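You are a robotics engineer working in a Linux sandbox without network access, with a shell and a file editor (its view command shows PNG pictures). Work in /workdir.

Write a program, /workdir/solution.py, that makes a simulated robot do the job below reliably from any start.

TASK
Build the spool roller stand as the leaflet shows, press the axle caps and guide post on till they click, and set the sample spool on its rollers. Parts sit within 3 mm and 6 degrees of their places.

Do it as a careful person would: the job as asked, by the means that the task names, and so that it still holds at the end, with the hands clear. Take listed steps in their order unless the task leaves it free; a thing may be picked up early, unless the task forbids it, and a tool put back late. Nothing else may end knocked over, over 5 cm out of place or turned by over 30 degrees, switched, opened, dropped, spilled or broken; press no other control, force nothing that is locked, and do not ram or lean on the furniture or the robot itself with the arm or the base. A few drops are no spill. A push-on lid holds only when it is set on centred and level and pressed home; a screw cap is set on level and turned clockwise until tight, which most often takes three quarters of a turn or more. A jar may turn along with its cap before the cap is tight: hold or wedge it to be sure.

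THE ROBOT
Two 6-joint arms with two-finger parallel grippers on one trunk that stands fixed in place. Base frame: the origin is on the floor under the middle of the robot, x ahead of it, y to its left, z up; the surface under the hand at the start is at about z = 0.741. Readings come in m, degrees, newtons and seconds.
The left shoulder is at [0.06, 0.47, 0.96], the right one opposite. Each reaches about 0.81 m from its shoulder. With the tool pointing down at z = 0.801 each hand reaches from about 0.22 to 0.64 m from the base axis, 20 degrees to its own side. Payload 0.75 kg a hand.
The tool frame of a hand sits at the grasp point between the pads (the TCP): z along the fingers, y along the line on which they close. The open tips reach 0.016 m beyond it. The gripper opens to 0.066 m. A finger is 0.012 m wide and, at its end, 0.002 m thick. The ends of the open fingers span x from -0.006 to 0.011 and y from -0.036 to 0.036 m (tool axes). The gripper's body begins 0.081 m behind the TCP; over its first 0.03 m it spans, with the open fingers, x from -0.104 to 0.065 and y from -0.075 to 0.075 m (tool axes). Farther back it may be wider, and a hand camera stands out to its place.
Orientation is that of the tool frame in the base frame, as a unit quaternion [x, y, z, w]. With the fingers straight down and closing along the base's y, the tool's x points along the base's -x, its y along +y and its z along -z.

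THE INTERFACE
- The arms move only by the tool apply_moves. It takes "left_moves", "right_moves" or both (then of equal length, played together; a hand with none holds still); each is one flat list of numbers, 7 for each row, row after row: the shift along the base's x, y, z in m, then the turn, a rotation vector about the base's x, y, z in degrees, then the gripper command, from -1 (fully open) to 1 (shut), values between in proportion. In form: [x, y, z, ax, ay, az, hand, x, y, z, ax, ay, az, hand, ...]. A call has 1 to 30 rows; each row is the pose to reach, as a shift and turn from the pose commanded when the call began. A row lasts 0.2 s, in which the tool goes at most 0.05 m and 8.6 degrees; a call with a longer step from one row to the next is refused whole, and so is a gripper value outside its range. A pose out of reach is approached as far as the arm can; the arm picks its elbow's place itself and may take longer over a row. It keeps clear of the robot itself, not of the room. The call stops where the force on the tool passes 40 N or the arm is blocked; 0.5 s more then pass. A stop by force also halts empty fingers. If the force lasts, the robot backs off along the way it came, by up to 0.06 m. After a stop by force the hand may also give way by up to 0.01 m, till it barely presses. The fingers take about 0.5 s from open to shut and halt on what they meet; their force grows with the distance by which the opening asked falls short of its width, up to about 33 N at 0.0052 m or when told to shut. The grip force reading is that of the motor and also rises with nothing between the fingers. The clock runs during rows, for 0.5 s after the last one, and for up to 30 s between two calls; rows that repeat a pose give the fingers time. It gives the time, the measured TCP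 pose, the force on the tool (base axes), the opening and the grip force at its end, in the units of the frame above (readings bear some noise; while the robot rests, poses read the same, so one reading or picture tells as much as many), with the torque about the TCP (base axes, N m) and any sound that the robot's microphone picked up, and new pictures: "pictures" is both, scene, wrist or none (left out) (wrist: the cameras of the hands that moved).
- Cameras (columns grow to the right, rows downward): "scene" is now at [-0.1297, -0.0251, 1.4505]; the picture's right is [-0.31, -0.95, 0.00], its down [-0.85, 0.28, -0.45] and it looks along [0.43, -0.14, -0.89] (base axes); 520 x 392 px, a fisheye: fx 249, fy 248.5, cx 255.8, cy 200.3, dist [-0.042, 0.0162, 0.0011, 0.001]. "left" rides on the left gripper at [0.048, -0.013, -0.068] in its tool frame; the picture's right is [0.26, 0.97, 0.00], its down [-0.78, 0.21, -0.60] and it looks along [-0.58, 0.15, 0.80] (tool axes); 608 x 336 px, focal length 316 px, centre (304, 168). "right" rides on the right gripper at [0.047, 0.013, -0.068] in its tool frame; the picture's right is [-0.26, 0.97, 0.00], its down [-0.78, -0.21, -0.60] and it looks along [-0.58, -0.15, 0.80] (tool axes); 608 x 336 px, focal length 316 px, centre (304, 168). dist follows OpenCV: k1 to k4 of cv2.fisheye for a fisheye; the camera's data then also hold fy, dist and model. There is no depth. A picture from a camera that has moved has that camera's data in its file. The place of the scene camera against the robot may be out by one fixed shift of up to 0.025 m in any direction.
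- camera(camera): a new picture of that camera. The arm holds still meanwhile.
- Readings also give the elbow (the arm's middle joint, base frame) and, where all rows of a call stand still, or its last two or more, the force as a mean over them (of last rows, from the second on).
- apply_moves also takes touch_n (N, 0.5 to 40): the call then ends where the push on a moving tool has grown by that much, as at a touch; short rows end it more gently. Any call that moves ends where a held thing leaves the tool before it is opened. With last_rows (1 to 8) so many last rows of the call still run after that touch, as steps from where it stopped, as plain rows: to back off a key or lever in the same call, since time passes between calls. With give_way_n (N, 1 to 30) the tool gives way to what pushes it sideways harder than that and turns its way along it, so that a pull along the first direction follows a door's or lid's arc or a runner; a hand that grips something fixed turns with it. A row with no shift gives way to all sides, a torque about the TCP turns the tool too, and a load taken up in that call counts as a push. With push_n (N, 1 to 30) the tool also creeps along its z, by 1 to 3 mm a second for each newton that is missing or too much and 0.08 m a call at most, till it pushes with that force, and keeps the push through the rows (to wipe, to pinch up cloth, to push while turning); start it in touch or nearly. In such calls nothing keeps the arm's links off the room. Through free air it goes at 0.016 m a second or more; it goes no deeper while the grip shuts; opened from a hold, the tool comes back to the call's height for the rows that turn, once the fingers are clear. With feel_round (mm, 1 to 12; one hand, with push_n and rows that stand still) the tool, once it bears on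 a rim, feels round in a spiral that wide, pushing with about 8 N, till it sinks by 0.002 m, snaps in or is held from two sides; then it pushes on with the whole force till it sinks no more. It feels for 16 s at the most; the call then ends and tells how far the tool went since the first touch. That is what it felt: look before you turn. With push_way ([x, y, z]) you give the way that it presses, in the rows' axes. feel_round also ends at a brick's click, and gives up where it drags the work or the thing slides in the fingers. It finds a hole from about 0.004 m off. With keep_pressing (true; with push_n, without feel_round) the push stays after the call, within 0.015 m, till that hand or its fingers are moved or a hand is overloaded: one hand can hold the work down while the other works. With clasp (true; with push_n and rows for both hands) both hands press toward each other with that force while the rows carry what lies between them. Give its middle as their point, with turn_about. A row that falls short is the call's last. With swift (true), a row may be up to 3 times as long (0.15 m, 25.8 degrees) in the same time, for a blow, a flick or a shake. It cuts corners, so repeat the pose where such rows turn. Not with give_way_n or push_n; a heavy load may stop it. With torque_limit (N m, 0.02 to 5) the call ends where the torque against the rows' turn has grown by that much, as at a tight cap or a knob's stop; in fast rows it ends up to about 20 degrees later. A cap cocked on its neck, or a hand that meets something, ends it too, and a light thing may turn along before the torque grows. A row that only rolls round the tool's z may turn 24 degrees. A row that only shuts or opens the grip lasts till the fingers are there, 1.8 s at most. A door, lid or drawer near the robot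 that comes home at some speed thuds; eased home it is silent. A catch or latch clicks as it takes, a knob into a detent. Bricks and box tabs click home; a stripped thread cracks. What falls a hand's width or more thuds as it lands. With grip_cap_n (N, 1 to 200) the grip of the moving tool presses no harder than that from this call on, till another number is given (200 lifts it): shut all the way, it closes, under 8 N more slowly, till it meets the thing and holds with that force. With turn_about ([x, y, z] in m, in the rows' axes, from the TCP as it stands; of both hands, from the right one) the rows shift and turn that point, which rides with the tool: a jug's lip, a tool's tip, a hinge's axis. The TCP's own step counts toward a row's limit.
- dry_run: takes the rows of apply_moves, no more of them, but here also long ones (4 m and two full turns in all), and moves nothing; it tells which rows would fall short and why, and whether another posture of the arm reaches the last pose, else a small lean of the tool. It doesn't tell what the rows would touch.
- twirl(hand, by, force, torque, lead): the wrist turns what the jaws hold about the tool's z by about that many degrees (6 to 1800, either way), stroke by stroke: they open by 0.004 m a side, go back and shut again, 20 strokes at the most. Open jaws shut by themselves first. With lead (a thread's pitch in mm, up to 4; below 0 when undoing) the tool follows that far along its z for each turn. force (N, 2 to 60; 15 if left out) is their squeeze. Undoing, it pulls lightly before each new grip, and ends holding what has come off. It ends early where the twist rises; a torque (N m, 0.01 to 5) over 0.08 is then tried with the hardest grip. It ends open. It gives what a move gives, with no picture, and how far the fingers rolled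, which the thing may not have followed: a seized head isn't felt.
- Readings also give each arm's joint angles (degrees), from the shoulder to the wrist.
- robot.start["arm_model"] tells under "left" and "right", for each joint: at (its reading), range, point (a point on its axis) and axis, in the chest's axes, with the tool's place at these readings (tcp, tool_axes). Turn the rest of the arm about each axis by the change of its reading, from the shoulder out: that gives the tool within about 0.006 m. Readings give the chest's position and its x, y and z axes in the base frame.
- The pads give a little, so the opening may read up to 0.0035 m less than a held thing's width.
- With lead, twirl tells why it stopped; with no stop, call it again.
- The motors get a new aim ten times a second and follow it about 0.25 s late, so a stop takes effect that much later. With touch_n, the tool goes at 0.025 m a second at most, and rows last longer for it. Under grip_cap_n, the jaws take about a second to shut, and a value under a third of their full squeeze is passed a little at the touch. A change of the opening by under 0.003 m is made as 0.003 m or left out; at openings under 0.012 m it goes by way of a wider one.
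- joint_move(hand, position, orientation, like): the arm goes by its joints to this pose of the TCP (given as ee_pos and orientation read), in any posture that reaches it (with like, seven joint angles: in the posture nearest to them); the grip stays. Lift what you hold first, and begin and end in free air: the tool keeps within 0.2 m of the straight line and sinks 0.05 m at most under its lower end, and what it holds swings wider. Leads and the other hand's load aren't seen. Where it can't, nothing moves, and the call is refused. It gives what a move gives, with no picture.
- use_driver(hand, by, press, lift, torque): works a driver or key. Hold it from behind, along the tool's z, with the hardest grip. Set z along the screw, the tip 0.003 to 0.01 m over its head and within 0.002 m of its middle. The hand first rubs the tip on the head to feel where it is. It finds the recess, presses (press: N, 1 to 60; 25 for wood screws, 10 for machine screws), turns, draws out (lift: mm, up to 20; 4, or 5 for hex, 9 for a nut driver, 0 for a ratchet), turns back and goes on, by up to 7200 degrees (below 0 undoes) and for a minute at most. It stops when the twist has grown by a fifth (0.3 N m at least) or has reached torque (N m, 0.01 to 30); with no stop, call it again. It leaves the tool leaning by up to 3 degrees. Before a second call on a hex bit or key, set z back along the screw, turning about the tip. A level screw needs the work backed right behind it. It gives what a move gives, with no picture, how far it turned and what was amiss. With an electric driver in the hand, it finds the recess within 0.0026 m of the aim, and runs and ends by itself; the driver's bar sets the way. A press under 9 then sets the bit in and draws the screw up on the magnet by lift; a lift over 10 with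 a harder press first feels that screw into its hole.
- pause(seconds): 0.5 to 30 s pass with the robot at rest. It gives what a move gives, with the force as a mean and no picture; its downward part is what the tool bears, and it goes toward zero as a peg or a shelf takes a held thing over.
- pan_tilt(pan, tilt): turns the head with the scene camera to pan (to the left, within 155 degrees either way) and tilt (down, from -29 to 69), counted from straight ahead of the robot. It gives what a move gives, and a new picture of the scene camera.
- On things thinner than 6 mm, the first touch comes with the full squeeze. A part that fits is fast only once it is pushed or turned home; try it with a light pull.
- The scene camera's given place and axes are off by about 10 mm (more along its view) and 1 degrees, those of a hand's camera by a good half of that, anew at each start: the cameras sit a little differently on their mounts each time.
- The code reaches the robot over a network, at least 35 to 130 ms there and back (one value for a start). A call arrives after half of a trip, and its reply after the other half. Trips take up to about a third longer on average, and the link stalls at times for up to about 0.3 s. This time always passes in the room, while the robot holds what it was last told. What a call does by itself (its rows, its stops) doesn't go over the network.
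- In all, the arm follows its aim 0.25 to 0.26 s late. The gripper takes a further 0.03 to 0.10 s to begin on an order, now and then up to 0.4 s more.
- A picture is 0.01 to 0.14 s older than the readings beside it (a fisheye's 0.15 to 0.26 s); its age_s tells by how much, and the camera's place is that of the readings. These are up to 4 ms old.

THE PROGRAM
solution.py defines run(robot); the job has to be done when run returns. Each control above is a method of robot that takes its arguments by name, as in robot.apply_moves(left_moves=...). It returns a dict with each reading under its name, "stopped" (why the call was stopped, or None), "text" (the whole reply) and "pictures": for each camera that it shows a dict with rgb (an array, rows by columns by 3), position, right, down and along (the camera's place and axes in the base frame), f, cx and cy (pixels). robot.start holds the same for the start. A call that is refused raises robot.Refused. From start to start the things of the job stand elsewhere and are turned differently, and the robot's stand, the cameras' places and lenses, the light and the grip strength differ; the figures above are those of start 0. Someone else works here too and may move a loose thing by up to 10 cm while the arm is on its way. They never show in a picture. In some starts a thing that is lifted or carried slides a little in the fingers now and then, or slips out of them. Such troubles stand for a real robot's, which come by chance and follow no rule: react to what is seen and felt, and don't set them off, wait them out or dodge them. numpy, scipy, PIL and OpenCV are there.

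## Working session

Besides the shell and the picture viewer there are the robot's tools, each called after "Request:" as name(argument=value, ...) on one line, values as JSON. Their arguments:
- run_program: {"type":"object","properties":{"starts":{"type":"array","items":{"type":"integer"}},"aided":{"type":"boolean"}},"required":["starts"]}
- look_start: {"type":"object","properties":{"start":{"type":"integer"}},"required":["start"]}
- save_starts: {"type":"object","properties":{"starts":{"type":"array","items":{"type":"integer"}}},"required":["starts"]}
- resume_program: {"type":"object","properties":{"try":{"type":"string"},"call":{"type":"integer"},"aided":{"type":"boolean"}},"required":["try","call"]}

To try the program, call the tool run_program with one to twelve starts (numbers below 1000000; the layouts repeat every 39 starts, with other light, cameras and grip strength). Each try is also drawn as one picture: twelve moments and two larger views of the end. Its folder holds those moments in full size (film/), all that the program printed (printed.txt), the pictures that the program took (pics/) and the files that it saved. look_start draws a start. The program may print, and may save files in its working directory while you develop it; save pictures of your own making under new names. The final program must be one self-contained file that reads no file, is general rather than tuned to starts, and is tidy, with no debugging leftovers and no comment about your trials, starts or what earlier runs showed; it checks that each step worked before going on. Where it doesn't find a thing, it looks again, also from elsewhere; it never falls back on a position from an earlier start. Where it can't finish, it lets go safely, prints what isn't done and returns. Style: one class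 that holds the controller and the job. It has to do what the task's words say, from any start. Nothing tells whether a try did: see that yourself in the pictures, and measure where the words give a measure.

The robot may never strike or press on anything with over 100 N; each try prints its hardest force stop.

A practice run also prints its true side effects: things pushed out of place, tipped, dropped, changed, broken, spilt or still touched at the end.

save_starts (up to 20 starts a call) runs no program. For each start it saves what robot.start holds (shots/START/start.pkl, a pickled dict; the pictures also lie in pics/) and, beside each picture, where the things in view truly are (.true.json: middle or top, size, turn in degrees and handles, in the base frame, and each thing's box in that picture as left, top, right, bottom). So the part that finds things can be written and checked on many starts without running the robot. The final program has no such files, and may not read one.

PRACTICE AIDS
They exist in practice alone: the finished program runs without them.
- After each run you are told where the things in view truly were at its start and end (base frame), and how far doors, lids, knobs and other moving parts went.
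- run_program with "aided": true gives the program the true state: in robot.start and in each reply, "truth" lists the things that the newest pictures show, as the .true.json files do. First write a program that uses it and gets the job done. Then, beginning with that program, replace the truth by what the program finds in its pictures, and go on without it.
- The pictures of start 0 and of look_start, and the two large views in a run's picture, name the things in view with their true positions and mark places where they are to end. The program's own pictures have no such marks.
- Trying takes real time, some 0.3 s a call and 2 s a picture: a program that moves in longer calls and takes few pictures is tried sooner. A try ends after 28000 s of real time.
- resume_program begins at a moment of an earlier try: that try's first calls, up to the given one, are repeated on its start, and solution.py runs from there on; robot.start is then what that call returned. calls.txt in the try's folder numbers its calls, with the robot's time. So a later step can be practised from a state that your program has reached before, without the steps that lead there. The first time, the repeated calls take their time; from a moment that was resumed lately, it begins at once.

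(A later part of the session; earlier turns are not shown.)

Request:
resume_program(try="046_start12", call=516, aided=true)

```text
start 12: the program ran to its end; ended at 902 s after 54 calls; force stops 0; side effects: rs base is still touched; rs bearing is still touched; rs axle is still touched; picture: runs/058_start12/film.png
truly, at the start (base frame, m): roller stand base middle [0.444, -0.046, 0.757], turned -107.0 degrees; blue bearing middle [0.413, 0.212, 0.764], turned -160.0 degrees; blue bearing middle [0.438, 0.145, 0.764], turned -160.0 degrees; blue bearing middle [0.474, 0.235, 0.764], turned -160.0 degrees; blue bearing middle [0.499, 0.167, 0.764], turned -160.0 degrees; flanged roller middle [0.552, 0.225, 0.766], turned -160.0 degrees; flanged roller middle [0.618, 0.249, 0.766], turned -160.0 degrees; steel axle middle [0.392, -0.245, 0.762], turned -6.0 degrees; steel axle middle [0.445, -0.249, 0.762], turned -6.0 degrees; small sample spool middle [0.553, -0.254, 0.818], turned -4.0 degrees; filament guide post middle [0.284, -0.068, 0.778], turned -107.0 degrees; bearing rack middle [0.524, 0.215, 0.755], turned -70.0 degrees; axle rack middle [0.5, -0.25, 0.754], turned -94.0 degrees; planet gear middle [0.507, -0.426, 0.757], turned -86.0 degrees
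truly, at the end (base frame, m): roller stand base middle [0.44, 0.044, 0.757], turned -88.0 degrees; blue bearing middle [0.505, 0.084, 0.775], turned -36.0 degrees; blue bearing middle [0.502, 0.011, 0.771], turned -4.0 degrees; blue bearing middle [0.421, 0.008, 0.769], turned 0.0 degrees; flanged roller middle [0.503, 0.046, 0.772], turned 4.0 degrees; flanged roller middle [0.42, 0.044, 0.767], turned -175.0 degrees; steel axle middle [0.503, 0.033, 0.772], turned 179.0 degrees; steel axle middle [0.445, -0.249, 0.762], turned -6.0 degrees; small sample spool middle [0.553, -0.254, 0.818], turned -4.0 degrees; filament guide post middle [0.284, -0.068, 0.778], turned -107.0 degrees; bearing rack middle [0.521, 0.214, 0.755], turned -70.0 degrees; axle rack middle [0.5, -0.25, 0.754], turned -94.0 degrees; roller stand leaflet middle [0.786, -0.037, 0.877], turned -97.0 degrees
B438,42 |-37 -1 0 t-6 |35 0 0 t6 |18 0 0 t0
P0 span 59.2 g30 [-1.86 -0.88  0.28  0.01  0.35  0.01] B438,41 |-37 -1 0 t-6 |35 0 1 t6 |15 -1 1 t0
P0 span 58.5 g30  B438,41 |-37 1 1 t-6 |35 -2 2 t7 |15 -1 1 t1
P0 span 58.3 g30  B438,42 |-36 1 1 t-6 |36 -2 2 t7 |16 -1 2 t1
P5 span 47.2 g2 [ 6.39 -1.98 -2.89 -0.42  1.54 -1.66] B439,43 |-37 5 6 t-5 |36 -1 1 t4 |1 2 3 t4 |14 1 2 t-4
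P5 span 41.8 g22  B440,44 |-38 6 7 t-10 |36 1 3 t4 |0 3 4 t3 |13 3 4 t-3
EXC RuntimeError('end') ['build:1377', 'mount:1421']
51 calls 6 pics 902.1 s; real 131
```

```bash
cd /workdir && ./build.sh && cat > /tmp/q3.py <<'E'
exec(open('solution.py').read())
from multiprocessing import Pool
def aimed(side,T,f):
    q=inverse(side,T); return forward(side,q+jacobian(side,q,apply(T,FINGERTIPS))[:3].T@f/STIFFNESS-sag(side,q))
PG=pinches((50,0,24),X,14,range(-48,49,12),-4.4); PL=list(product(range(-48,49,12),(1,-1)))
HG=pinches((-36,0,13),Y,32,(-24,-36,-48,-56))+pinches((-36,0,12),X,14,(-48,-36,36,48)); HL=list(product('Y',(-24,-36,-48,-56),(1,-1)))+list(product('X',(-48,-36,36,48),(1,-1)))
def job(a):
    x,y,yaw=a; B=at(x,y,741,Z*yaw); way=B[:3,0]; best=(0,)
    for h,hl in zip(HG,HL):
        H=B@h.tool
        if strain('left',H)>3 or not is_clear('left',H,40,[],.741): continue
        for p,pl in zip(PG,PL):
            P=B@p.tool
            if strain('right',P)>2.5: continue
            for F in [0]+list(range(max(10,best[0]+2),42,2)):
                A,C=aimed('right',P,-way*F),aimed('left',H,way*max(0,F-10)-Z*24*(F>0))
                if any(collide(s,T,o,U,-4*MM*(F>0)) for s,T in hand_bodies(A,14) for o,U in hand_bodies(C,round(h.width/MM))): break
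                if F: best=(F,hl,pl)
    return best
A=list(product((330,400,470),(-80,0,80),(-130,-110,-90,-70,-50)))
R=Pool(8).map(job,A)
for i in range(0,len(A),5): _print(A[i][:2],*[str(r).replace(' ','').replace("'",'') for r in R[i:i+5]])
E
nproc; OMP_NUM_THREADS=1 python /tmp/q3.py
```

```text
2
(330, -80) (40,(X,36,1),(-48,1)) (40,(X,36,1),(-48,1)) (40,(Y,-56,1),(48,-1)) (12,(Y,-24,-1),(48,1)) (10,(X,-48,1),(24,-1))
(330, 0) (30,(Y,-56,1),(-48,1)) (40,(Y,-56,1),(-24,1)) (40,(Y,-56,1),(36,1)) (40,(X,-48,1),(24,1)) (0,)
(330, 80) (34,(Y,-56,1),(-36,1)) (40,(X,36,1),(-24,1)) (40,(Y,-48,1),(36,1)) (40,(Y,-36,-1),(48,1)) (40,(X,-48,1),(24,-1))
(400, -80) (40,(X,36,1),(-48,1)) (40,(X,36,1),(-48,1)) (40,(X,36,1),(-24,-1)) (20,(Y,-36,-1),(48,1)) (0,)
(400, 0) (22,(Y,-36,-1),(-48,1)) (40,(X,36,1),(-24,-1)) (34,(Y,-56,1),(36,1)) (26,(Y,-48,1),(36,1)) (12,(X,-48,1),(24,-1))
(400, 80) (0,) (0,) (38,(Y,-56,1),(12,-1)) (40,(X,-36,1),(36,1)) (40,(X,-48,1),(24,-1))
(470, -80) (40,(X,36,1),(-48,1)) (40,(X,36,1),(-24,-1)) (26,(Y,-56,1),(48,1)) (26,(Y,-56,1),(48,1)) (0,)
(470, 0) (0,) (26,(Y,-48,1),(48,1)) (28,(Y,-56,1),(36,1)) (24,(Y,-56,1),(36,1)) (0,)
(470, 80) (0,) (0,) (30,(Y,-56,1),(36,1)) (22,(Y,-56,1),(36,1)) (40,(X,-36,-1),(36,1))
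```

```bash
cd /workdir && cat > tools/x10b.py <<'E'
AXLE.grips = pinches((49, 0, 0), X, 14, range(-30, 30, 6), -4.4, spare=7)
def aimed(side, T, f):
    q = inverse(side, T); return forward(side, q + jacobian(side, q, apply(T, FINGERTIPS))[:3].T @ f / STIFFNESS - sag(side, q))
def pair(self, y):
    B = self.base.pose; way = B[:3, 0]; best = (0,); obs = self.bodies(self.base, *self.parts[:7]) + self.fence
    for h in pinches((-36, y, 13), Y, 32, (-24, -36, -42, -48, -54)) + pinches((-36, y, 12), X, 14, (-48, -36, 36, 48)):
        H = B @ h.tool
        if strain('left', H) > 4 or not is_clear('left', H, 40, obs, self.table): continue
        for p in pinches((50, y, 24), X, 14, range(-48, 49, 6), -4.4, spare=7):
            Ps = [B @ at(0, y, 24, X * r) @ at(0, -y, -24) @ p.tool for r in (-8, 8)]
            if any(strain('right', P) > 3 or not is_clear('right', P, 14, obs, self.table) for P in Ps): continue
            for F in [0] + list(range(max(10, best[0] + 1), 42)):
                C = aimed('left', H, way * max(0, F - 12) - Z * 28 * (F > 0))
                if any(collide(s, T, o, U, -4 * MM * (F > 0)) for P in Ps for s, T in hand_bodies(aimed('right', P, -way * F), 14) for o, U in hand_bodies(C, round(h.width / MM))): break
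                if F: best = F, h, p
    print(best[0], best[1].tool[:3, :3].T.round(2).tolist(), best[2].tool[:3, :3].T.round(2).tolist()); return best
def mount(self, n):
    arm, helper = self.arms['right'], self.arms['left']; self.read(self.reply); arm.opening, helper.opening = 0, 0; y = 60
    self.anchor(helper); self.anchor(arm); ax = self.parts[6]; ax.pose = self.base.pose @ at(18, 60, 24); ax.on = self.base
    self.glide(arm, pose(self.base.pose[:3, 0] * .006) @ arm.pose, free=False)
    self.release(arm, Record(opening=0)); self.release(helper, Record(opening=42)); limit, h, p = pair(self, y)
    self.park(arm); self.back_up(helper, Record(grip=h, seat=at(), thing=self.base)); stay = helper.q
    self.set_fingers(arm, 22); self.travel(arm, self.base.pose @ at(17) @ p.tool @ BACK_OFF); self.recheck(self.base, self.look(arm)); B = self.base.pose; way = B[:3, 0]
    self.close_on(arm, Record(pose=B @ at(17), kind=AXLE), p); G = at(-50, -y, -24) @ p.tool; trim = np.zeros(3)
    def where(): return (inv(B) @ arm.pose @ inv(G))[:3, 3] / MM - [49, y, 24]
    def go(F, r):
        if abs(norm(arm.push) - F) > .1: helper.push = -Z * 28 + way * max(0, F - 12); self.drive(helper, stay, False)
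        arm.push = -way * F; self.drive(arm, inverse('right', B @ at(max(1, where()[0]) + 49, y + trim[1], 23.8 + trim[2], Y * -1.5) @ at(turn=X * r) @ G), False)
        trim[:] = np.clip(trim - .25 * (where() + [0, 0, .2]), -2.5, 2.5); return where()
    for F in 3, 6, 9, 12, 15, 17: go(F, 0)
    self.look(helper); print('still', where().round(1), rel(self, y))
    for F in np.minimum([19, 21, 23, 25, 25, 25, 25, 25], limit + 1):
        e = np.array([go(F, 8 * s) for s in (.5, 1, .5, 0, -.5, -1, -.5, 0)])
        self.look(helper); print(F, where().round(1), e[:, 1:].std(0).round(1), trim[1:].round(1), rel(self, y))
        if where()[0] < 1 or where()[2] > 4: break
    raise RuntimeError('end')
Builder.mount = mount
E
cat tools/xr.py tools/x10b.py > tools/x10.py; python tools/resume.py 025_start12 6 tools/x10.py; python -c "
exec(open('solution.py').read()); exec(open('tools/st.py').read())
b=state('025_start12',6); pair(b,60); pair(b,-20)"
```

```text
025_start12 call 338
23 [[-0.74, 0.0, -0.67], [0.0, 1.0, 0.0], [0.67, 0.0, -0.74]] [[0.0, 0.74, 0.67], [1.0, 0.0, 0.0], [0.0, 0.67, -0.74]]
34 [[-0.59, 0.0, -0.81], [0.0, 1.0, 0.0], [0.81, 0.0, -0.59]] [[0.0, -0.87, -0.5], [-1.0, 0.0, 0.0], [0.0, 0.5, -0.87]]
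```

Request:
resume_program(try="046_start12", call=516, aided=true)

```text
start 12: the program ran to its end; ended at 914 s after 79 calls; force stops 0; side effects: rs base is still touched; rs axle is still touched; picture: runs/059_start12/film.png
truly, at the start (base frame, m): roller stand base middle [0.444, -0.046, 0.757], turned -107.0 degrees; blue bearing middle [0.413, 0.212, 0.764], turned -160.0 degrees; blue bearing middle [0.438, 0.145, 0.764], turned -160.0 degrees; blue bearing middle [0.474, 0.235, 0.764], turned -160.0 degrees; blue bearing middle [0.499, 0.167, 0.764], turned -160.0 degrees; flanged roller middle [0.552, 0.225, 0.766], turned -160.0 degrees; flanged roller middle [0.618, 0.249, 0.766], turned -160.0 degrees; steel axle middle [0.392, -0.245, 0.762], turned -6.0 degrees; steel axle middle [0.445, -0.249, 0.762], turned -6.0 degrees; small sample spool middle [0.553, -0.254, 0.818], turned -4.0 degrees; filament guide post middle [0.284, -0.068, 0.778], turned -107.0 degrees; bearing rack middle [0.524, 0.215, 0.755], turned -70.0 degrees; axle rack middle [0.5, -0.25, 0.754], turned -94.0 degrees; planet gear middle [0.507, -0.426, 0.757], turned -86.0 degrees
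truly, at the end (base frame, m): roller stand base middle [0.439, 0.046, 0.758], turned -89.0 degrees; blue bearing middle [0.5, 0.084, 0.77], turned -35.0 degrees; blue bearing middle [0.499, 0.012, 0.771], turned -9.0 degrees; blue bearing middle [0.419, 0.082, 0.768], turned -10.0 degrees; flanged roller middle [0.499, 0.048, 0.77], turned -1.0 degrees; flanged roller middle [0.419, 0.047, 0.768], turned -171.0 degrees; steel axle middle [0.499, 0.03, 0.771], turned 179.0 degrees; steel axle middle [0.445, -0.249, 0.762], turned -6.0 degrees; small sample spool middle [0.553, -0.254, 0.818], turned -4.0 degrees; filament guide post middle [0.284, -0.068, 0.778], turned -107.0 degrees; bearing rack middle [0.521, 0.214, 0.755], turned -70.0 degrees; axle rack middle [0.5, -0.25, 0.754], turned -94.0 degrees; roller stand leaflet middle [0.786, -0.037, 0.877], turned -97.0 degrees
23 [[-0.74, 0.0, -0.67], [0.0, 1.0, 0.0], [0.67, 0.0, -0.74]] [[0.0, 0.74, 0.67], [1.0, 0.0, 0.0], [0.0, 0.67, -0.74]]
still [16.2  0.5  1.2] B438,43 |-37 0 0 t-6 |35 0 2 t6 |17 0 1 t1
19 [12.5  1.5  2. ] [0.4 0.4] [-2.  -2.5] B439,45 |-37 1 2 t-9 |35 -1 3 t8 |-1 0 2 t-1 |16 -0 3 t1
EXC RuntimeError('stopped (right hand): the arm was blocked; the commanded pose is now the measured one') ['build:1377', 'mount:1429', 'go:1424', 'drive:1485', 'drive:808', 'hop:798', 'heed_stop:782']
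76 calls 5 pics 913.6 s; real 121
```

```bash
cd /workdir && cat > /tmp/q4.py <<'E'
exec(open('solution.py').read()); import pickle,glob
for d in sorted(glob.glob('runs/0[345]*/log.pkl')):
    L=pickle.load(open(d,'rb')); out=[]
    for h in HANDS:
        r=[(norm(gap(forward(h,x[8]),forward(h,x[5]))[:3])/MM,norm(gap(forward(h,x[8]),forward(h,x[5]))[3:])/DEG,*((x[8]-x[5])/DEG)) for x in L['drv'] if x[1]==h]
        if r and max(r)[0]>70: out.append((h,np.round(max(r),1)))
    st=[c[2]['stopped'][:60] for c in L['calls'] if isinstance(c[2],dict) and c[2].get('stopped')]
    if out or st: _print(d[5:8],*[x for o in out for x in o],st)
L=pickle.load(open('runs/059_start12/log.pkl','rb'))
for c in L['calls'][-8:]:
    if 'right_ee_pos' in c[2]: _print(c[0],c[2]['time'],c[2]['right_contact_force'],c[2]['left_contact_force'])
E
python /tmp/q4.py
```

```text
032 left [138.1  13.2 -11.4  -2.3  -2.6  -3.3  -3.3  -0.7] right [138.3  12.   11.3  -3.2  -2.2   1.9   0.2  -0.3] []
038 right [82.5  8.9  6.2 -0.7 -2.3  0.  -1.9 -0.6] []
039 right [71.8  8.2  5.9 -1.  -1.8 -1.8 -1.4  1. ] []
042 left [74.8  6.1 -6.8 -0.1 -1.  -1.7 -0.1  0.1] right [83.   6.9  7.2 -0.9 -1.6  2.6 -0.1 -0.3] ['stopped in row 3 (right hand): the arm was blocked (hand on ']
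046 right [96.7  8.1  7.  -3.1 -1.7  3.2 -1.   0.3] ['stopped in row 3 (right hand): the arm was blocked; the comm']
049 right [92.  10.   7.2 -1.2 -1.3  0.9 -2.7 -0.6] ['stopped in row 3 (right hand): the arm was blocked; the comm']
050 right [75.6  8.6  5.2 -2.  -1.7 -0.2 -2.5  0.3] []
051 right [72.4  8.   5.5 -1.  -1.6 -0.1 -2.1 -0.1] []
052 right [78.9  9.5  5.5 -1.9 -1.6 -1.1 -2.4 -0.7] []
054 right [71.9  7.9  5.2 -1.  -2.1  0.6 -2.2 -0.2] []
057 right [89.2  9.7  6.1 -2.9 -1.1 -0.1 -2.6  0.1] []
059 right [95.9 10.5  7.1 -2.8 -1.1 -0.3 -2.4 -0. ] ['stopped (right hand): the arm was blocked; the commanded pos']
joint_move 908.1 [5.9, -10.1, 2.0] [-1.6, 11.9, 24.8]
joint_move 908.9 [4.7, -14.0, -2.9] [-0.4, 13.2, 27.2]
apply_moves 910.0 [8.5, -7.3, -2.2] [-0.7, 12.9, 27.7]
joint_move 910.8 [7.6, -10.0, -3.4] [-2.2, 13.2, 30.6]
joint_move 911.6 [7.2, -10.8, -2.1] [-4.9, 17.1, 30.9]
joint_move 912.8 [0.7, 2.1, -0.8] [-3.7, 2.2, 1.6]
joint_move 913.6 [0.7, -0.5, 0.2] [-1.9, 1.1, 1.7]
```

```bash
cd /workdir && cat > /tmp/q4.py <<'E'
exec(open('solution.py').read()); import pickle,glob
L=pickle.load(open('runs/032_start12/log.pkl','rb')); n0=0
for x in L['drv']:
    d=norm(gap(forward(x[1],x[8]),forward(x[1],x[5]))[:3])/MM
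    if d>80 and x[1]=='right': _print(round(d),((x[8]-x[5])/DEG).round(1)[:3],x[7].round(0),np.round(x[10]),[c[0][0]+'R'*isinstance(c[2],str) for c in L['calls'][n0:x[0]]])
    n0=x[0]
for r in '042','059':
  for c in pickle.load(open(f'runs/{r}_start12/log.pkl','rb'))['calls']:
    if isinstance(c[2],dict) and c[2].get('stopped'): _print(c[2]['stopped'])
E
python /tmp/q4.py | awk 'NR%3==1 || /stopped/' | head -20
```

```text
84 [ 6.2 -2.9 -1.5] [-0. 18. -0.] [ -6. -22.   4.] ['jR', 'a']
99 [ 7.8 -3.  -1.3] [-0. 23. -0.] [ -6. -21.   4.] ['jR', 'a']
117 [ 9.4 -3.1 -2. ] [-0. 27. -0.] [ -6. -21.   4.] ['jR', 'a']
138 [11.3 -3.2 -2.2] [-0. 31. -0.] [ -5. -22.   5.] ['jR', 'a']
86 [ 6.9 -4.8  2.9] [-0. 13. -0.] [ 2. -1.  4.] ['jR', 'a', 'jR', 'a']
stopped in row 3 (right hand): the arm was blocked (hand on something outside); the commanded pose is now the measured one
stopped (right hand): the arm was blocked; the commanded pose is now the measured one
```

```bash
cd /workdir && cat > tools/x11.py <<'E'

def mount(self, n):
    arm, helper = self.arms['right'], self.arms['left']; self.read(self.reply); y = 60
    h = pinches((-36, y, 8), Y, 32, [-42], spare=8)[0]; p = pinches((36, y, 14), X, 14, [36], spare=8)[0]
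    self.park(arm); self.back_up(helper, Record(grip=h, seat=at(), thing=self.base)); stay = helper.q
    self.set_fingers(arm, 22); self.travel(arm, self.base.pose @ p.tool @ BACK_OFF); self.recheck(self.base, self.look(arm)); B = self.base.pose; way = -B[:3, 0]
    self.close_on(arm, self.base, p); home = arm.q
    def show(t):
        r = self.reply; print(t, np.round(r['right_contact_force']), np.round(r['left_contact_force']), 'moved', (gap(forward('right', home), arm.pose)[:3] / MM).round(), (gap(forward('left', stay), helper.pose)[:3] / MM).round(), r['stopped'] or '')
    def ramp():
        for F in 0, 4, 8, 12, 16:
            helper.push = -Z * 26 + way * F * .75; self.drive(helper, stay, False); arm.push = -way * F; self.drive(arm, home, False)
        show('ramp')
    J = jacobian('right', home, apply(arm.pose, FINGERTIPS))[:3]; d = unit(J @ (J.T @ -way / STIFFNESS)); print(d)
    ramp()
    for n in 16, 20:
        self.read(self.robot.apply_moves(right_moves=[0, 0, 0, 0, 0, 0, 1] * 20, push_n=n, push_way=d.tolist(), keep_pressing=True)); show(n)
    print(self.reply['text'][-420:])
    self.read(self.robot.pause(seconds=1)); show('pause')
    self.read(self.robot.apply_moves(right_moves=[0, 0, 0, 0, 0, 0, 1] * 5)); show('still')
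    raise RuntimeError('end')
Builder.mount = mount
E
python tools/resume.py 025_start12 0 tools/x11.py
```

```text
025_start12 call 134
```

Request:
resume_program(try="025_start12", call=134, aided=true)

```text
start 12: the program ran to its end; ended at 428 s after 58 calls; force stops 0; side effects: rs base is still touched; picture: runs/060_start12/film.png
truly, at the start (base frame, m): roller stand base middle [0.444, -0.046, 0.757], turned -107.0 degrees; blue bearing middle [0.413, 0.212, 0.764], turned -160.0 degrees; blue bearing middle [0.438, 0.145, 0.764], turned -160.0 degrees; blue bearing middle [0.474, 0.235, 0.764], turned -160.0 degrees; blue bearing middle [0.499, 0.167, 0.764], turned -160.0 degrees; flanged roller middle [0.552, 0.225, 0.766], turned -160.0 degrees; flanged roller middle [0.618, 0.249, 0.766], turned -160.0 degrees; steel axle middle [0.392, -0.245, 0.762], turned -6.0 degrees; steel axle middle [0.445, -0.249, 0.762], turned -6.0 degrees; small sample spool middle [0.553, -0.254, 0.818], turned -4.0 degrees; filament guide post middle [0.284, -0.068, 0.778], turned -107.0 degrees; bearing rack middle [0.524, 0.215, 0.755], turned -70.0 degrees; axle rack middle [0.5, -0.25, 0.754], turned -94.0 degrees; planet gear middle [0.507, -0.426, 0.757], turned -86.0 degrees
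truly, at the end (base frame, m): roller stand base middle [0.439, 0.04, 0.757], turned -90.0 degrees; flanged roller middle [0.552, 0.225, 0.766], turned -160.0 degrees; steel axle middle [0.392, -0.245, 0.762], turned -6.0 degrees; steel axle middle [0.445, -0.249, 0.762], turned -6.0 degrees; small sample spool middle [0.553, -0.254, 0.818], turned -4.0 degrees; filament guide post middle [0.284, -0.068, 0.778], turned -107.0 degrees; bearing rack middle [0.524, 0.215, 0.755], turned -70.0 degrees; axle rack middle [0.5, -0.25, 0.754], turned -94.0 degrees; roller stand leaflet middle [0.786, -0.037, 0.877], turned -97.0 degrees; planet gear middle [0.507, -0.426, 0.757], turned -86.0 degrees
[ 0.59 -0.78 -0.18]
ramp [ 6. 27. -5.] [  3. -16.  22.] moved [-0. -0. -0.] [ 0.  0. -0.] 
16 [ 5. 30. -6.] [  4. -17.  20.] moved [-0. -0. -0.] [ 0. -0. -0.] 
20 [-3. -3. -0.] [-5.  2.  0.] moved [-0. -1. -0.] [-0.  0. -0.] stopped in row 5 (right hand): the arm was blocked; the commanded pose is now the measured one
rip_force: 33.0
right_joint angles: [56.9, 60.3, 0.0, 54.2, -39.8, 50.0, -104.1]
right_elbow: [0.219, -0.227, 1.057]
right joints allow a turn about the tool's z of: [280.0, -70.0]
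chest position: [0.0001, 0.0, 0.96]
chest axes: [[1.0, 0.0, 0.0], [0.0, 1.0, 0.0], [0.0, 0.0, 1.0]]
head pan, tilt: [-0.3, 57.1]
stops so far: 1
stopped in row 5 (right hand): the arm was blocked; the commanded pose is now the measured one
pause [-4. -3.  1.] [-4.  2.  0.] moved [-0. -1. -0.] [-0.  0. -0.] 
still [-2. -3.  1.] [-4.  2.  0.] moved [-0. -1. -0.] [-0.  0. -0.] 
EXC RuntimeError('end') ['build:1377', 'mount:1407']
55 calls 3 pics 428.3 s; real 67
```

```bash
cd /workdir && cat > tools/x8b.py <<'E'
def vice(y, s, w, lean, span):
    E1, E2 = np.array([14 + span, y + s * 3, 21.5]), np.array([14, y + s * 9.5, 14.5]); c = unit(E1 - E2)
    T = frame((E1 + E2) / 2 * MM, apply(pose(turn=c * -s * lean * DEG), unit(c * c[2] - Z)), w * c)
    return T @ pose(-FINGERTIPS + 5 * MM * X * np.sign(T[1, 0] * s))
def command(self, arm, q, way):
    return command0(self, arm, q, way) + jacobian(arm.side, q, 0)[3:].T @ getattr(arm, 'moment', 0 * X) / STIFFNESS
command0, Builder.command = Builder.command, command
def mount(self, n):
    arm, helper = self.arms['right'], self.arms['left']; self.read(self.reply); arm.opening, helper.opening = 0, 0; y = 60
    self.anchor(helper); self.anchor(arm); self.parts[6].pose = self.base.pose @ at(18, 60, 24); self.parts[6].on = self.base
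    self.glide(arm, pose(self.base.pose[:3, 0] * .006) @ arm.pose, free=False)
    self.release(arm, Record(opening=0)); helper.push = -Z * 16; self.drive(helper, helper.q, False); stay = helper.q; w = 1
    V = lambda span: self.base.pose @ vice(y, -1, w, 45, span)
    self.set_fingers(arm, 66); self.travel(arm, V(60) @ BACK_OFF)
    self.recheck(self.base, self.look(arm)); B = self.base.pose; R = B[:3, :3]; way = B[:3, 0]; T = V(60); print(rel(self, y))
    self.glide(arm, T @ pose(-Z * .018), within=MM); self.glide(arm, T, stride=5 * MM, within=.7 * MM)
    def load(P):
        S = self.reply['right_grip_force']; span = np.sqrt((arm.width / MM + 1) ** 2 - 91); T = V(span - 1)
        T = pose(apply(arm.pose, FINGERTIPS) - apply(T, FINGERTIPS) - way * .7 * MM) @ T; mid = apply(T, FINGERTIPS)
        loads = (apply(B, np.array([14 + span, y - 3, 21.5]) * MM), -way * (S + P / 2)), (apply(B, np.array([14, y - 13, 11.5]) * MM), way * (S - P / 2) - Z * P * .3)
        arm.push = sum(f for p, f in loads); arm.moment = sum(np.cross(p - mid, f) for p, f in loads)
        helper.push = -Z * 16 + way * P * .75; self.drive(helper, stay, False); self.drive(arm, inverse('right', T), False)
        self.look(arm); print(f'P{P} span {span:.1f} g{S:.0f}', (twist(inv(V(span)) @ arm.pose) / U6).round(1)[[0, 2, 3, 5]], rel(self, y)); return span
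    self.set_fingers(arm, 57); load(0); load(5); self.set_fingers(arm, 53.5); load(10)
    for k in range(10):
        self.set_fingers(arm, round(min(arm.opening - 3.1, arm.width / MM - 7), 1))
        if load(15) < 43.5: break
    raise RuntimeError('end')
Builder.mount = mount
E
cat tools/xr.py tools/x8b.py > tools/x8.py; python tools/resume.py 025_start12 6 tools/x8.py; python -c "
exec(open('solution.py').read()); exec(open('tools/st.py').read()); b=state('025_start12',6)
for w in 1,-1:
  T=vice(60,-1,w,45,60); P=apply(T,finger_shape(66).points); print(T[:3,0], distance(BASE.shape,P).min()/MM, distance(ROLLER.shape,apply(inv(at(0,60,24)),P)).min()/MM, strain('right',b.base.pose@T), is_clear('right',b.base.pose@T,66,b.bodies(),b.table))"
```

```text
025_start12 call 338
[-0.16  0.69  0.7 ] 1.406799 1.8256371 1.1229563550232124 False
[ 0.16 -0.69 -0.7 ] 1.3957982 1.3300525 1.1357759416763855 True
```

```bash
cd /workdir && sed -i 's/stay = helper.q; w = 1/stay = helper.q; w = -1/; s/y + s \* 3, 21.5/y + s * 3.5, 23.5/; s/y - 3, 21.5/y - 3.5, 23.5/; s/- 91)/- 117)/' tools/x8b.py && cat tools/xr.py tools/x8b.py > tools/x8.py; python tools/resume.py 025_start12 6 tools/x8.py
```

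```text
025_start12 call 338
```

Request:
resume_program(try="046_start12", call=516, aided=true)

```text
start 12: the program ran to its end; ended at 950 s after 97 calls; force stops 0; side effects: rs base is still touched; rs roller is still touched; rs axle is still touched; rs roller is still touched; picture: runs/061_start12/film.png
truly, at the start (base frame, m): roller stand base middle [0.444, -0.046, 0.757], turned -107.0 degrees; blue bearing middle [0.413, 0.212, 0.764], turned -160.0 degrees; blue bearing middle [0.438, 0.145, 0.764], turned -160.0 degrees; blue bearing middle [0.474, 0.235, 0.764], turned -160.0 degrees; blue bearing middle [0.499, 0.167, 0.764], turned -160.0 degrees; flanged roller middle [0.552, 0.225, 0.766], turned -160.0 degrees; flanged roller middle [0.618, 0.249, 0.766], turned -160.0 degrees; steel axle middle [0.392, -0.245, 0.762], turned -6.0 degrees; steel axle middle [0.445, -0.249, 0.762], turned -6.0 degrees; small sample spool middle [0.553, -0.254, 0.818], turned -4.0 degrees; filament guide post middle [0.284, -0.068, 0.778], turned -107.0 degrees; bearing rack middle [0.524, 0.215, 0.755], turned -70.0 degrees; axle rack middle [0.5, -0.25, 0.754], turned -94.0 degrees; planet gear middle [0.507, -0.426, 0.757], turned -86.0 degrees
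truly, at the end (base frame, m): roller stand base middle [0.439, 0.045, 0.757], turned -89.0 degrees; blue bearing middle [0.5, 0.083, 0.771], turned -35.0 degrees; blue bearing middle [0.499, 0.012, 0.773], turned -11.0 degrees; blue bearing middle [0.42, 0.009, 0.768], turned 1.0 degrees; flanged roller middle [0.5, 0.046, 0.772], turned -4.0 degrees; flanged roller middle [0.419, 0.044, 0.767], turned -179.0 degrees; steel axle middle [0.5, 0.044, 0.772], turned 178.0 degrees; steel axle middle [0.445, -0.249, 0.762], turned -6.0 degrees; small sample spool middle [0.553, -0.254, 0.818], turned -4.0 degrees; filament guide post middle [0.284, -0.068, 0.778], turned -107.0 degrees; bearing rack middle [0.521, 0.214, 0.755], turned -70.0 degrees; axle rack middle [0.5, -0.25, 0.754], turned -94.0 degrees; roller stand leaflet middle [0.786, -0.037, 0.877], turned -97.0 degrees
B438,42 |-37 -1 0 t-6 |35 0 0 t6 |17 0 0 t0
P0 span 60.5 g10 [ 1.2 -1.7  0.2 -0.1] B437,42 |-37 1 1 t-6 |35 0 1 t5 |17 1 1 t0
P5 span 60.5 g9 [ 1.2 -2.   0.3 -0.2] B437,42 |-37 1 1 t-6 |35 0 1 t6 |17 1 1 t0
P10 span 59.1 g19 [ 1.3 -2.6  0.2 -0. ] B438,42 |-36 1 2 t-7 |36 -2 1 t6 |17 -0 1 t-1
P15 span 57.5 g23 [ 1.  -3.2  0.1 -0.5] B438,42 |-36 2 2 t-7 |36 -2 2 t6 |16 -0 2 t0
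P15 span 54.9 g25 [ 0.8 -3.5 -0.1 -0.8] B438,42 |-36 2 2 t-7 |36 -2 2 t7 |13 -0 2 t0
P15 span 52.6 g26 [ 0.2 -4.3 -0.  -0.7] B438,42 |-37 2 2 t-7 |35 -2 2 t7 |0 0 2 t0 |10 -0 2 t0
P15 span 50.7 g32 [-0.2 -4.6  0.3 -1. ] B438,42 |-37 2 2 t-8 |35 -2 3 t8 |-1 0 2 t-1 |8 -0 3 t1
P15 span 49.5 g27 [-0.2 -4.9  0.2 -0.9] B438,42 |-37 2 2 t-8 |35 -2 4 t8 |-1 0 2 t-1 |7 -0 3 t1
P15 span 48.1 g33 [-0.8 -5.4  0.1 -1.6] B438,43 |-36 2 2 t-9 |36 -2 4 t9 |0 0 3 t-2 |6 -0 4 t2
P15 span 45.0 g33 [-0.9 -6.   0.1 -0.8] B438,43 |-37 3 3 t-9 |35 -2 5 t9 |-1 0 3 t-2 |3 -0 4 t2
P15 span 32.3 g15 [-0.5 -3.8  0.2  0.2] B439,45 |-37 2 3 t-8 |34 -1 5 t11 |0 1 4 t-2 |2 1 4 t2
EXC RuntimeError('end') ['build:1377', 'mount:1424']
94 calls 12 pics 949.6 s; real 233
```

```bash
cd /workdir && python - <<'E'
s=open('tools/x8b.py').read()
s=s.replace("T = pose(apply(arm.pose, FINGERTIPS) - apply(T, FINGERTIPS) - way * .7 * MM) @ T;","e = apply(arm.pose, FINGERTIPS) - apply(T, FINGERTIPS); trim[:] = np.clip(trim - .5 * (e - way * (e @ way)), -.003, .003); T = pose(way * (e @ way - .7 * MM) + trim) @ T;")
s=s.replace("    def load(P):","    trim = np.zeros(3); print((twist(inv(T) @ arm.pose) / U6).round(1))\n    def load(P):")
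s=s.replace("if load(15) < 43.5: break\n","""if load(15) < 44.5: break
    self.set_fingers(arm, round(arm.width / MM - 2.5, 1)); load(8); load(0); arm.moment = 0 * X; self.drive(arm, arm.q, False)
    self.release(arm, Record(opening=50)); self.look(arm); print('released', rel(self, y))
    self.set_fingers(arm, 8); g = min(pinches((0, y, 35), Y, 8, [20]), key=lambda g: strain('right', B @ g.tool))
    self.release(helper, Record(opening=42)); self.park(helper); self.travel(arm, B @ g.tool @ BACK_OFF); self.glide(arm, pose(Z * .005) @ B @ g.tool, within=MM); self.glide(arm, B @ g.tool, free=False)
    for d in 6, 12, 20, 10, 0: arm.push = -Z * d; self.drive(arm, inverse('right', B @ g.tool), False); self.look(arm); print('down', d, rel(self, y))
    self.release(arm, Record(opening=8)); self.look(arm); print('released', rel(self, y))
""")
open('tools/x8b.py','w').write(s)
E
cat tools/xr.py tools/x8b.py > tools/x8.py; python tools/resume.py 025_start12 6 tools/x8.py
```

```text
025_start12 call 338
```

Request:
resume_program(try="046_start12", call=516, aided=true)

```text
start 12: the program ran to its end; ended at 1029 s after 194 calls; force stops 0; side effects: none; picture: runs/062_start12/film.png
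truly, at the start (base frame, m): roller stand base middle [0.444, -0.046, 0.757], turned -107.0 degrees; blue bearing middle [0.413, 0.212, 0.764], turned -160.0 degrees; blue bearing middle [0.438, 0.145, 0.764], turned -160.0 degrees; blue bearing middle [0.474, 0.235, 0.764], turned -160.0 degrees; blue bearing middle [0.499, 0.167, 0.764], turned -160.0 degrees; flanged roller middle [0.552, 0.225, 0.766], turned -160.0 degrees; flanged roller middle [0.618, 0.249, 0.766], turned -160.0 degrees; steel axle middle [0.392, -0.245, 0.762], turned -6.0 degrees; steel axle middle [0.445, -0.249, 0.762], turned -6.0 degrees; small sample spool middle [0.553, -0.254, 0.818], turned -4.0 degrees; filament guide post middle [0.284, -0.068, 0.778], turned -107.0 degrees; bearing rack middle [0.524, 0.215, 0.755], turned -70.0 degrees; axle rack middle [0.5, -0.25, 0.754], turned -94.0 degrees; planet gear middle [0.507, -0.426, 0.757], turned -86.0 degrees
truly, at the end (base frame, m): roller stand base middle [0.446, 0.042, 0.757], turned -87.0 degrees; blue bearing middle [0.504, 0.082, 0.768], turned -21.0 degrees; blue bearing middle [0.508, 0.01, 0.768], turned -4.0 degrees; blue bearing middle [0.428, 0.005, 0.768], turned 3.0 degrees; flanged roller middle [0.506, 0.045, 0.768], turned 3.0 degrees; flanged roller middle [0.426, 0.042, 0.767], turned -177.0 degrees; steel axle middle [0.506, 0.044, 0.768], turned -177.0 degrees; steel axle middle [0.445, -0.249, 0.762], turned -6.0 degrees; small sample spool middle [0.553, -0.254, 0.818], turned -4.0 degrees; black axle cap middle [0.333, 0.035, 0.753], turned 94.0 degrees; filament guide post middle [0.284, -0.068, 0.778], turned -107.0 degrees; bearing rack middle [0.521, 0.214, 0.755], turned -70.0 degrees;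 axle rack middle [0.5, -0.25, 0.754], turned -94.0 degrees; roller stand leaflet middle [0.786, -0.037, 0.877], turned -97.0 degrees; blue t-shirt middle [0.529, 0.604, 0.766], its own corners (two of the hem, then the upper outer ends) [[0.478, 0.583, 0.747], [0.534, 0.609, 0.746], [0.559, 0.54, 0.745], [0.492, 0.721, 0.746]], the middle of its top edge [0.577, 0.636, 0.746], 22% lying open
B437,42 |-37 0 0 t-6 |35 1 0 t6 |17 1 0 t0
[-0.3  0.3 -0.7 -0.2 -0.2 -0.4]
P0 span 61.0 g13 [-1.1 -0.8  0.4 -0.6] B438,42 |-36 -0 0 t-6 |36 -1 1 t6 |18 -0 1 t0
P5 span 61.3 g14 [-1.  -0.8  0.5 -0.5] B438,42 |-36 -0 0 t-6 |36 -1 1 t6 |18 -0 1 t0
P10 span 59.8 g19 [-0.7 -0.5  0.6 -0.8] B438,42 |-36 1 1 t-6 |36 -1 0 t5 |17 -0 0 t0
P15 span 57.3 g25 [-0.8 -0.1  0.4 -0.5] B438,42 |-36 1 1 t-6 |36 -1 0 t5 |14 -0 0 t0
P15 span 54.0 g24 [-1.1 -0.2  0.2 -0.4] B438,42 |-36 1 1 t-6 |36 -1 1 t6 |10 -0 1 t0
P15 span 49.5 g17 [-1.6 -0.4  0.1 -0. ] B438,42 |-37 1 1 t-6 |35 0 1 t6 |6 1 1 t0
P15 span 47.2 g20 [-2.1 -0.4  0.3 -0.1] B438,42 |-37 2 1 t-7 |35 0 1 t6 |3 1 1 t0
P15 span 44.8 g23 [-2.8 -0.6  0.2  0. ] B439,43 |-37 1 1 t-7 |35 -1 2 t7 |1 -0 1 t0
P15 span 44.6 g32 [-4.  -0.5  0.1 -0.3] B439,43 |-38 1 1 t-7 |34 0 2 t7 |0 0 2 t1
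P15 span 44.3 g32 [-4.3 -0.8  0.2 -0.2] B439,43 |-38 1 1 t-8 |34 0 3 t7 |-2 1 1 t-2 |0 0 2 t1
P8 span 44.8 g12 [-4.2 -0.5  0.1 -0. ] B439,44 |-37 1 1 t-7 |35 0 2 t7 |-1 1 1 t-2 |1 -0 2 t1
P0 span 44.8 g11 [-3.8 -0.4  0.3  0.1] B439,44 |-37 1 1 t-7 |35 0 2 t7 |-1 1 1 t-2 |1 -0 1 t1
released B439,43 |-37 1 1 t-6 |35 0 0 t6 |1 -0 0 t0
down 6 B443,41 |-37 0 0 t-5 |1 -0 0 t0
down 12 B443,41 |-37 0 0 t-5 |1 -0 0 t0
down 20 B445,42 |-36 1 1 t-5 |1 1 0 t0
down 10 B446,42 |-37 0 0 t-5 |0 0 0 t0
down 0 B446,42 |-37 0 0 t-5 |35 0 0 t5 |1 0 0 t0
released B446,42 |-37 0 0 t-5 |35 0 0 t5 |1 0 0 t0
EXC RuntimeError('end') ['build:1377', 'mount:1431']
191 calls 20 pics 1028.6 s; real 338
```

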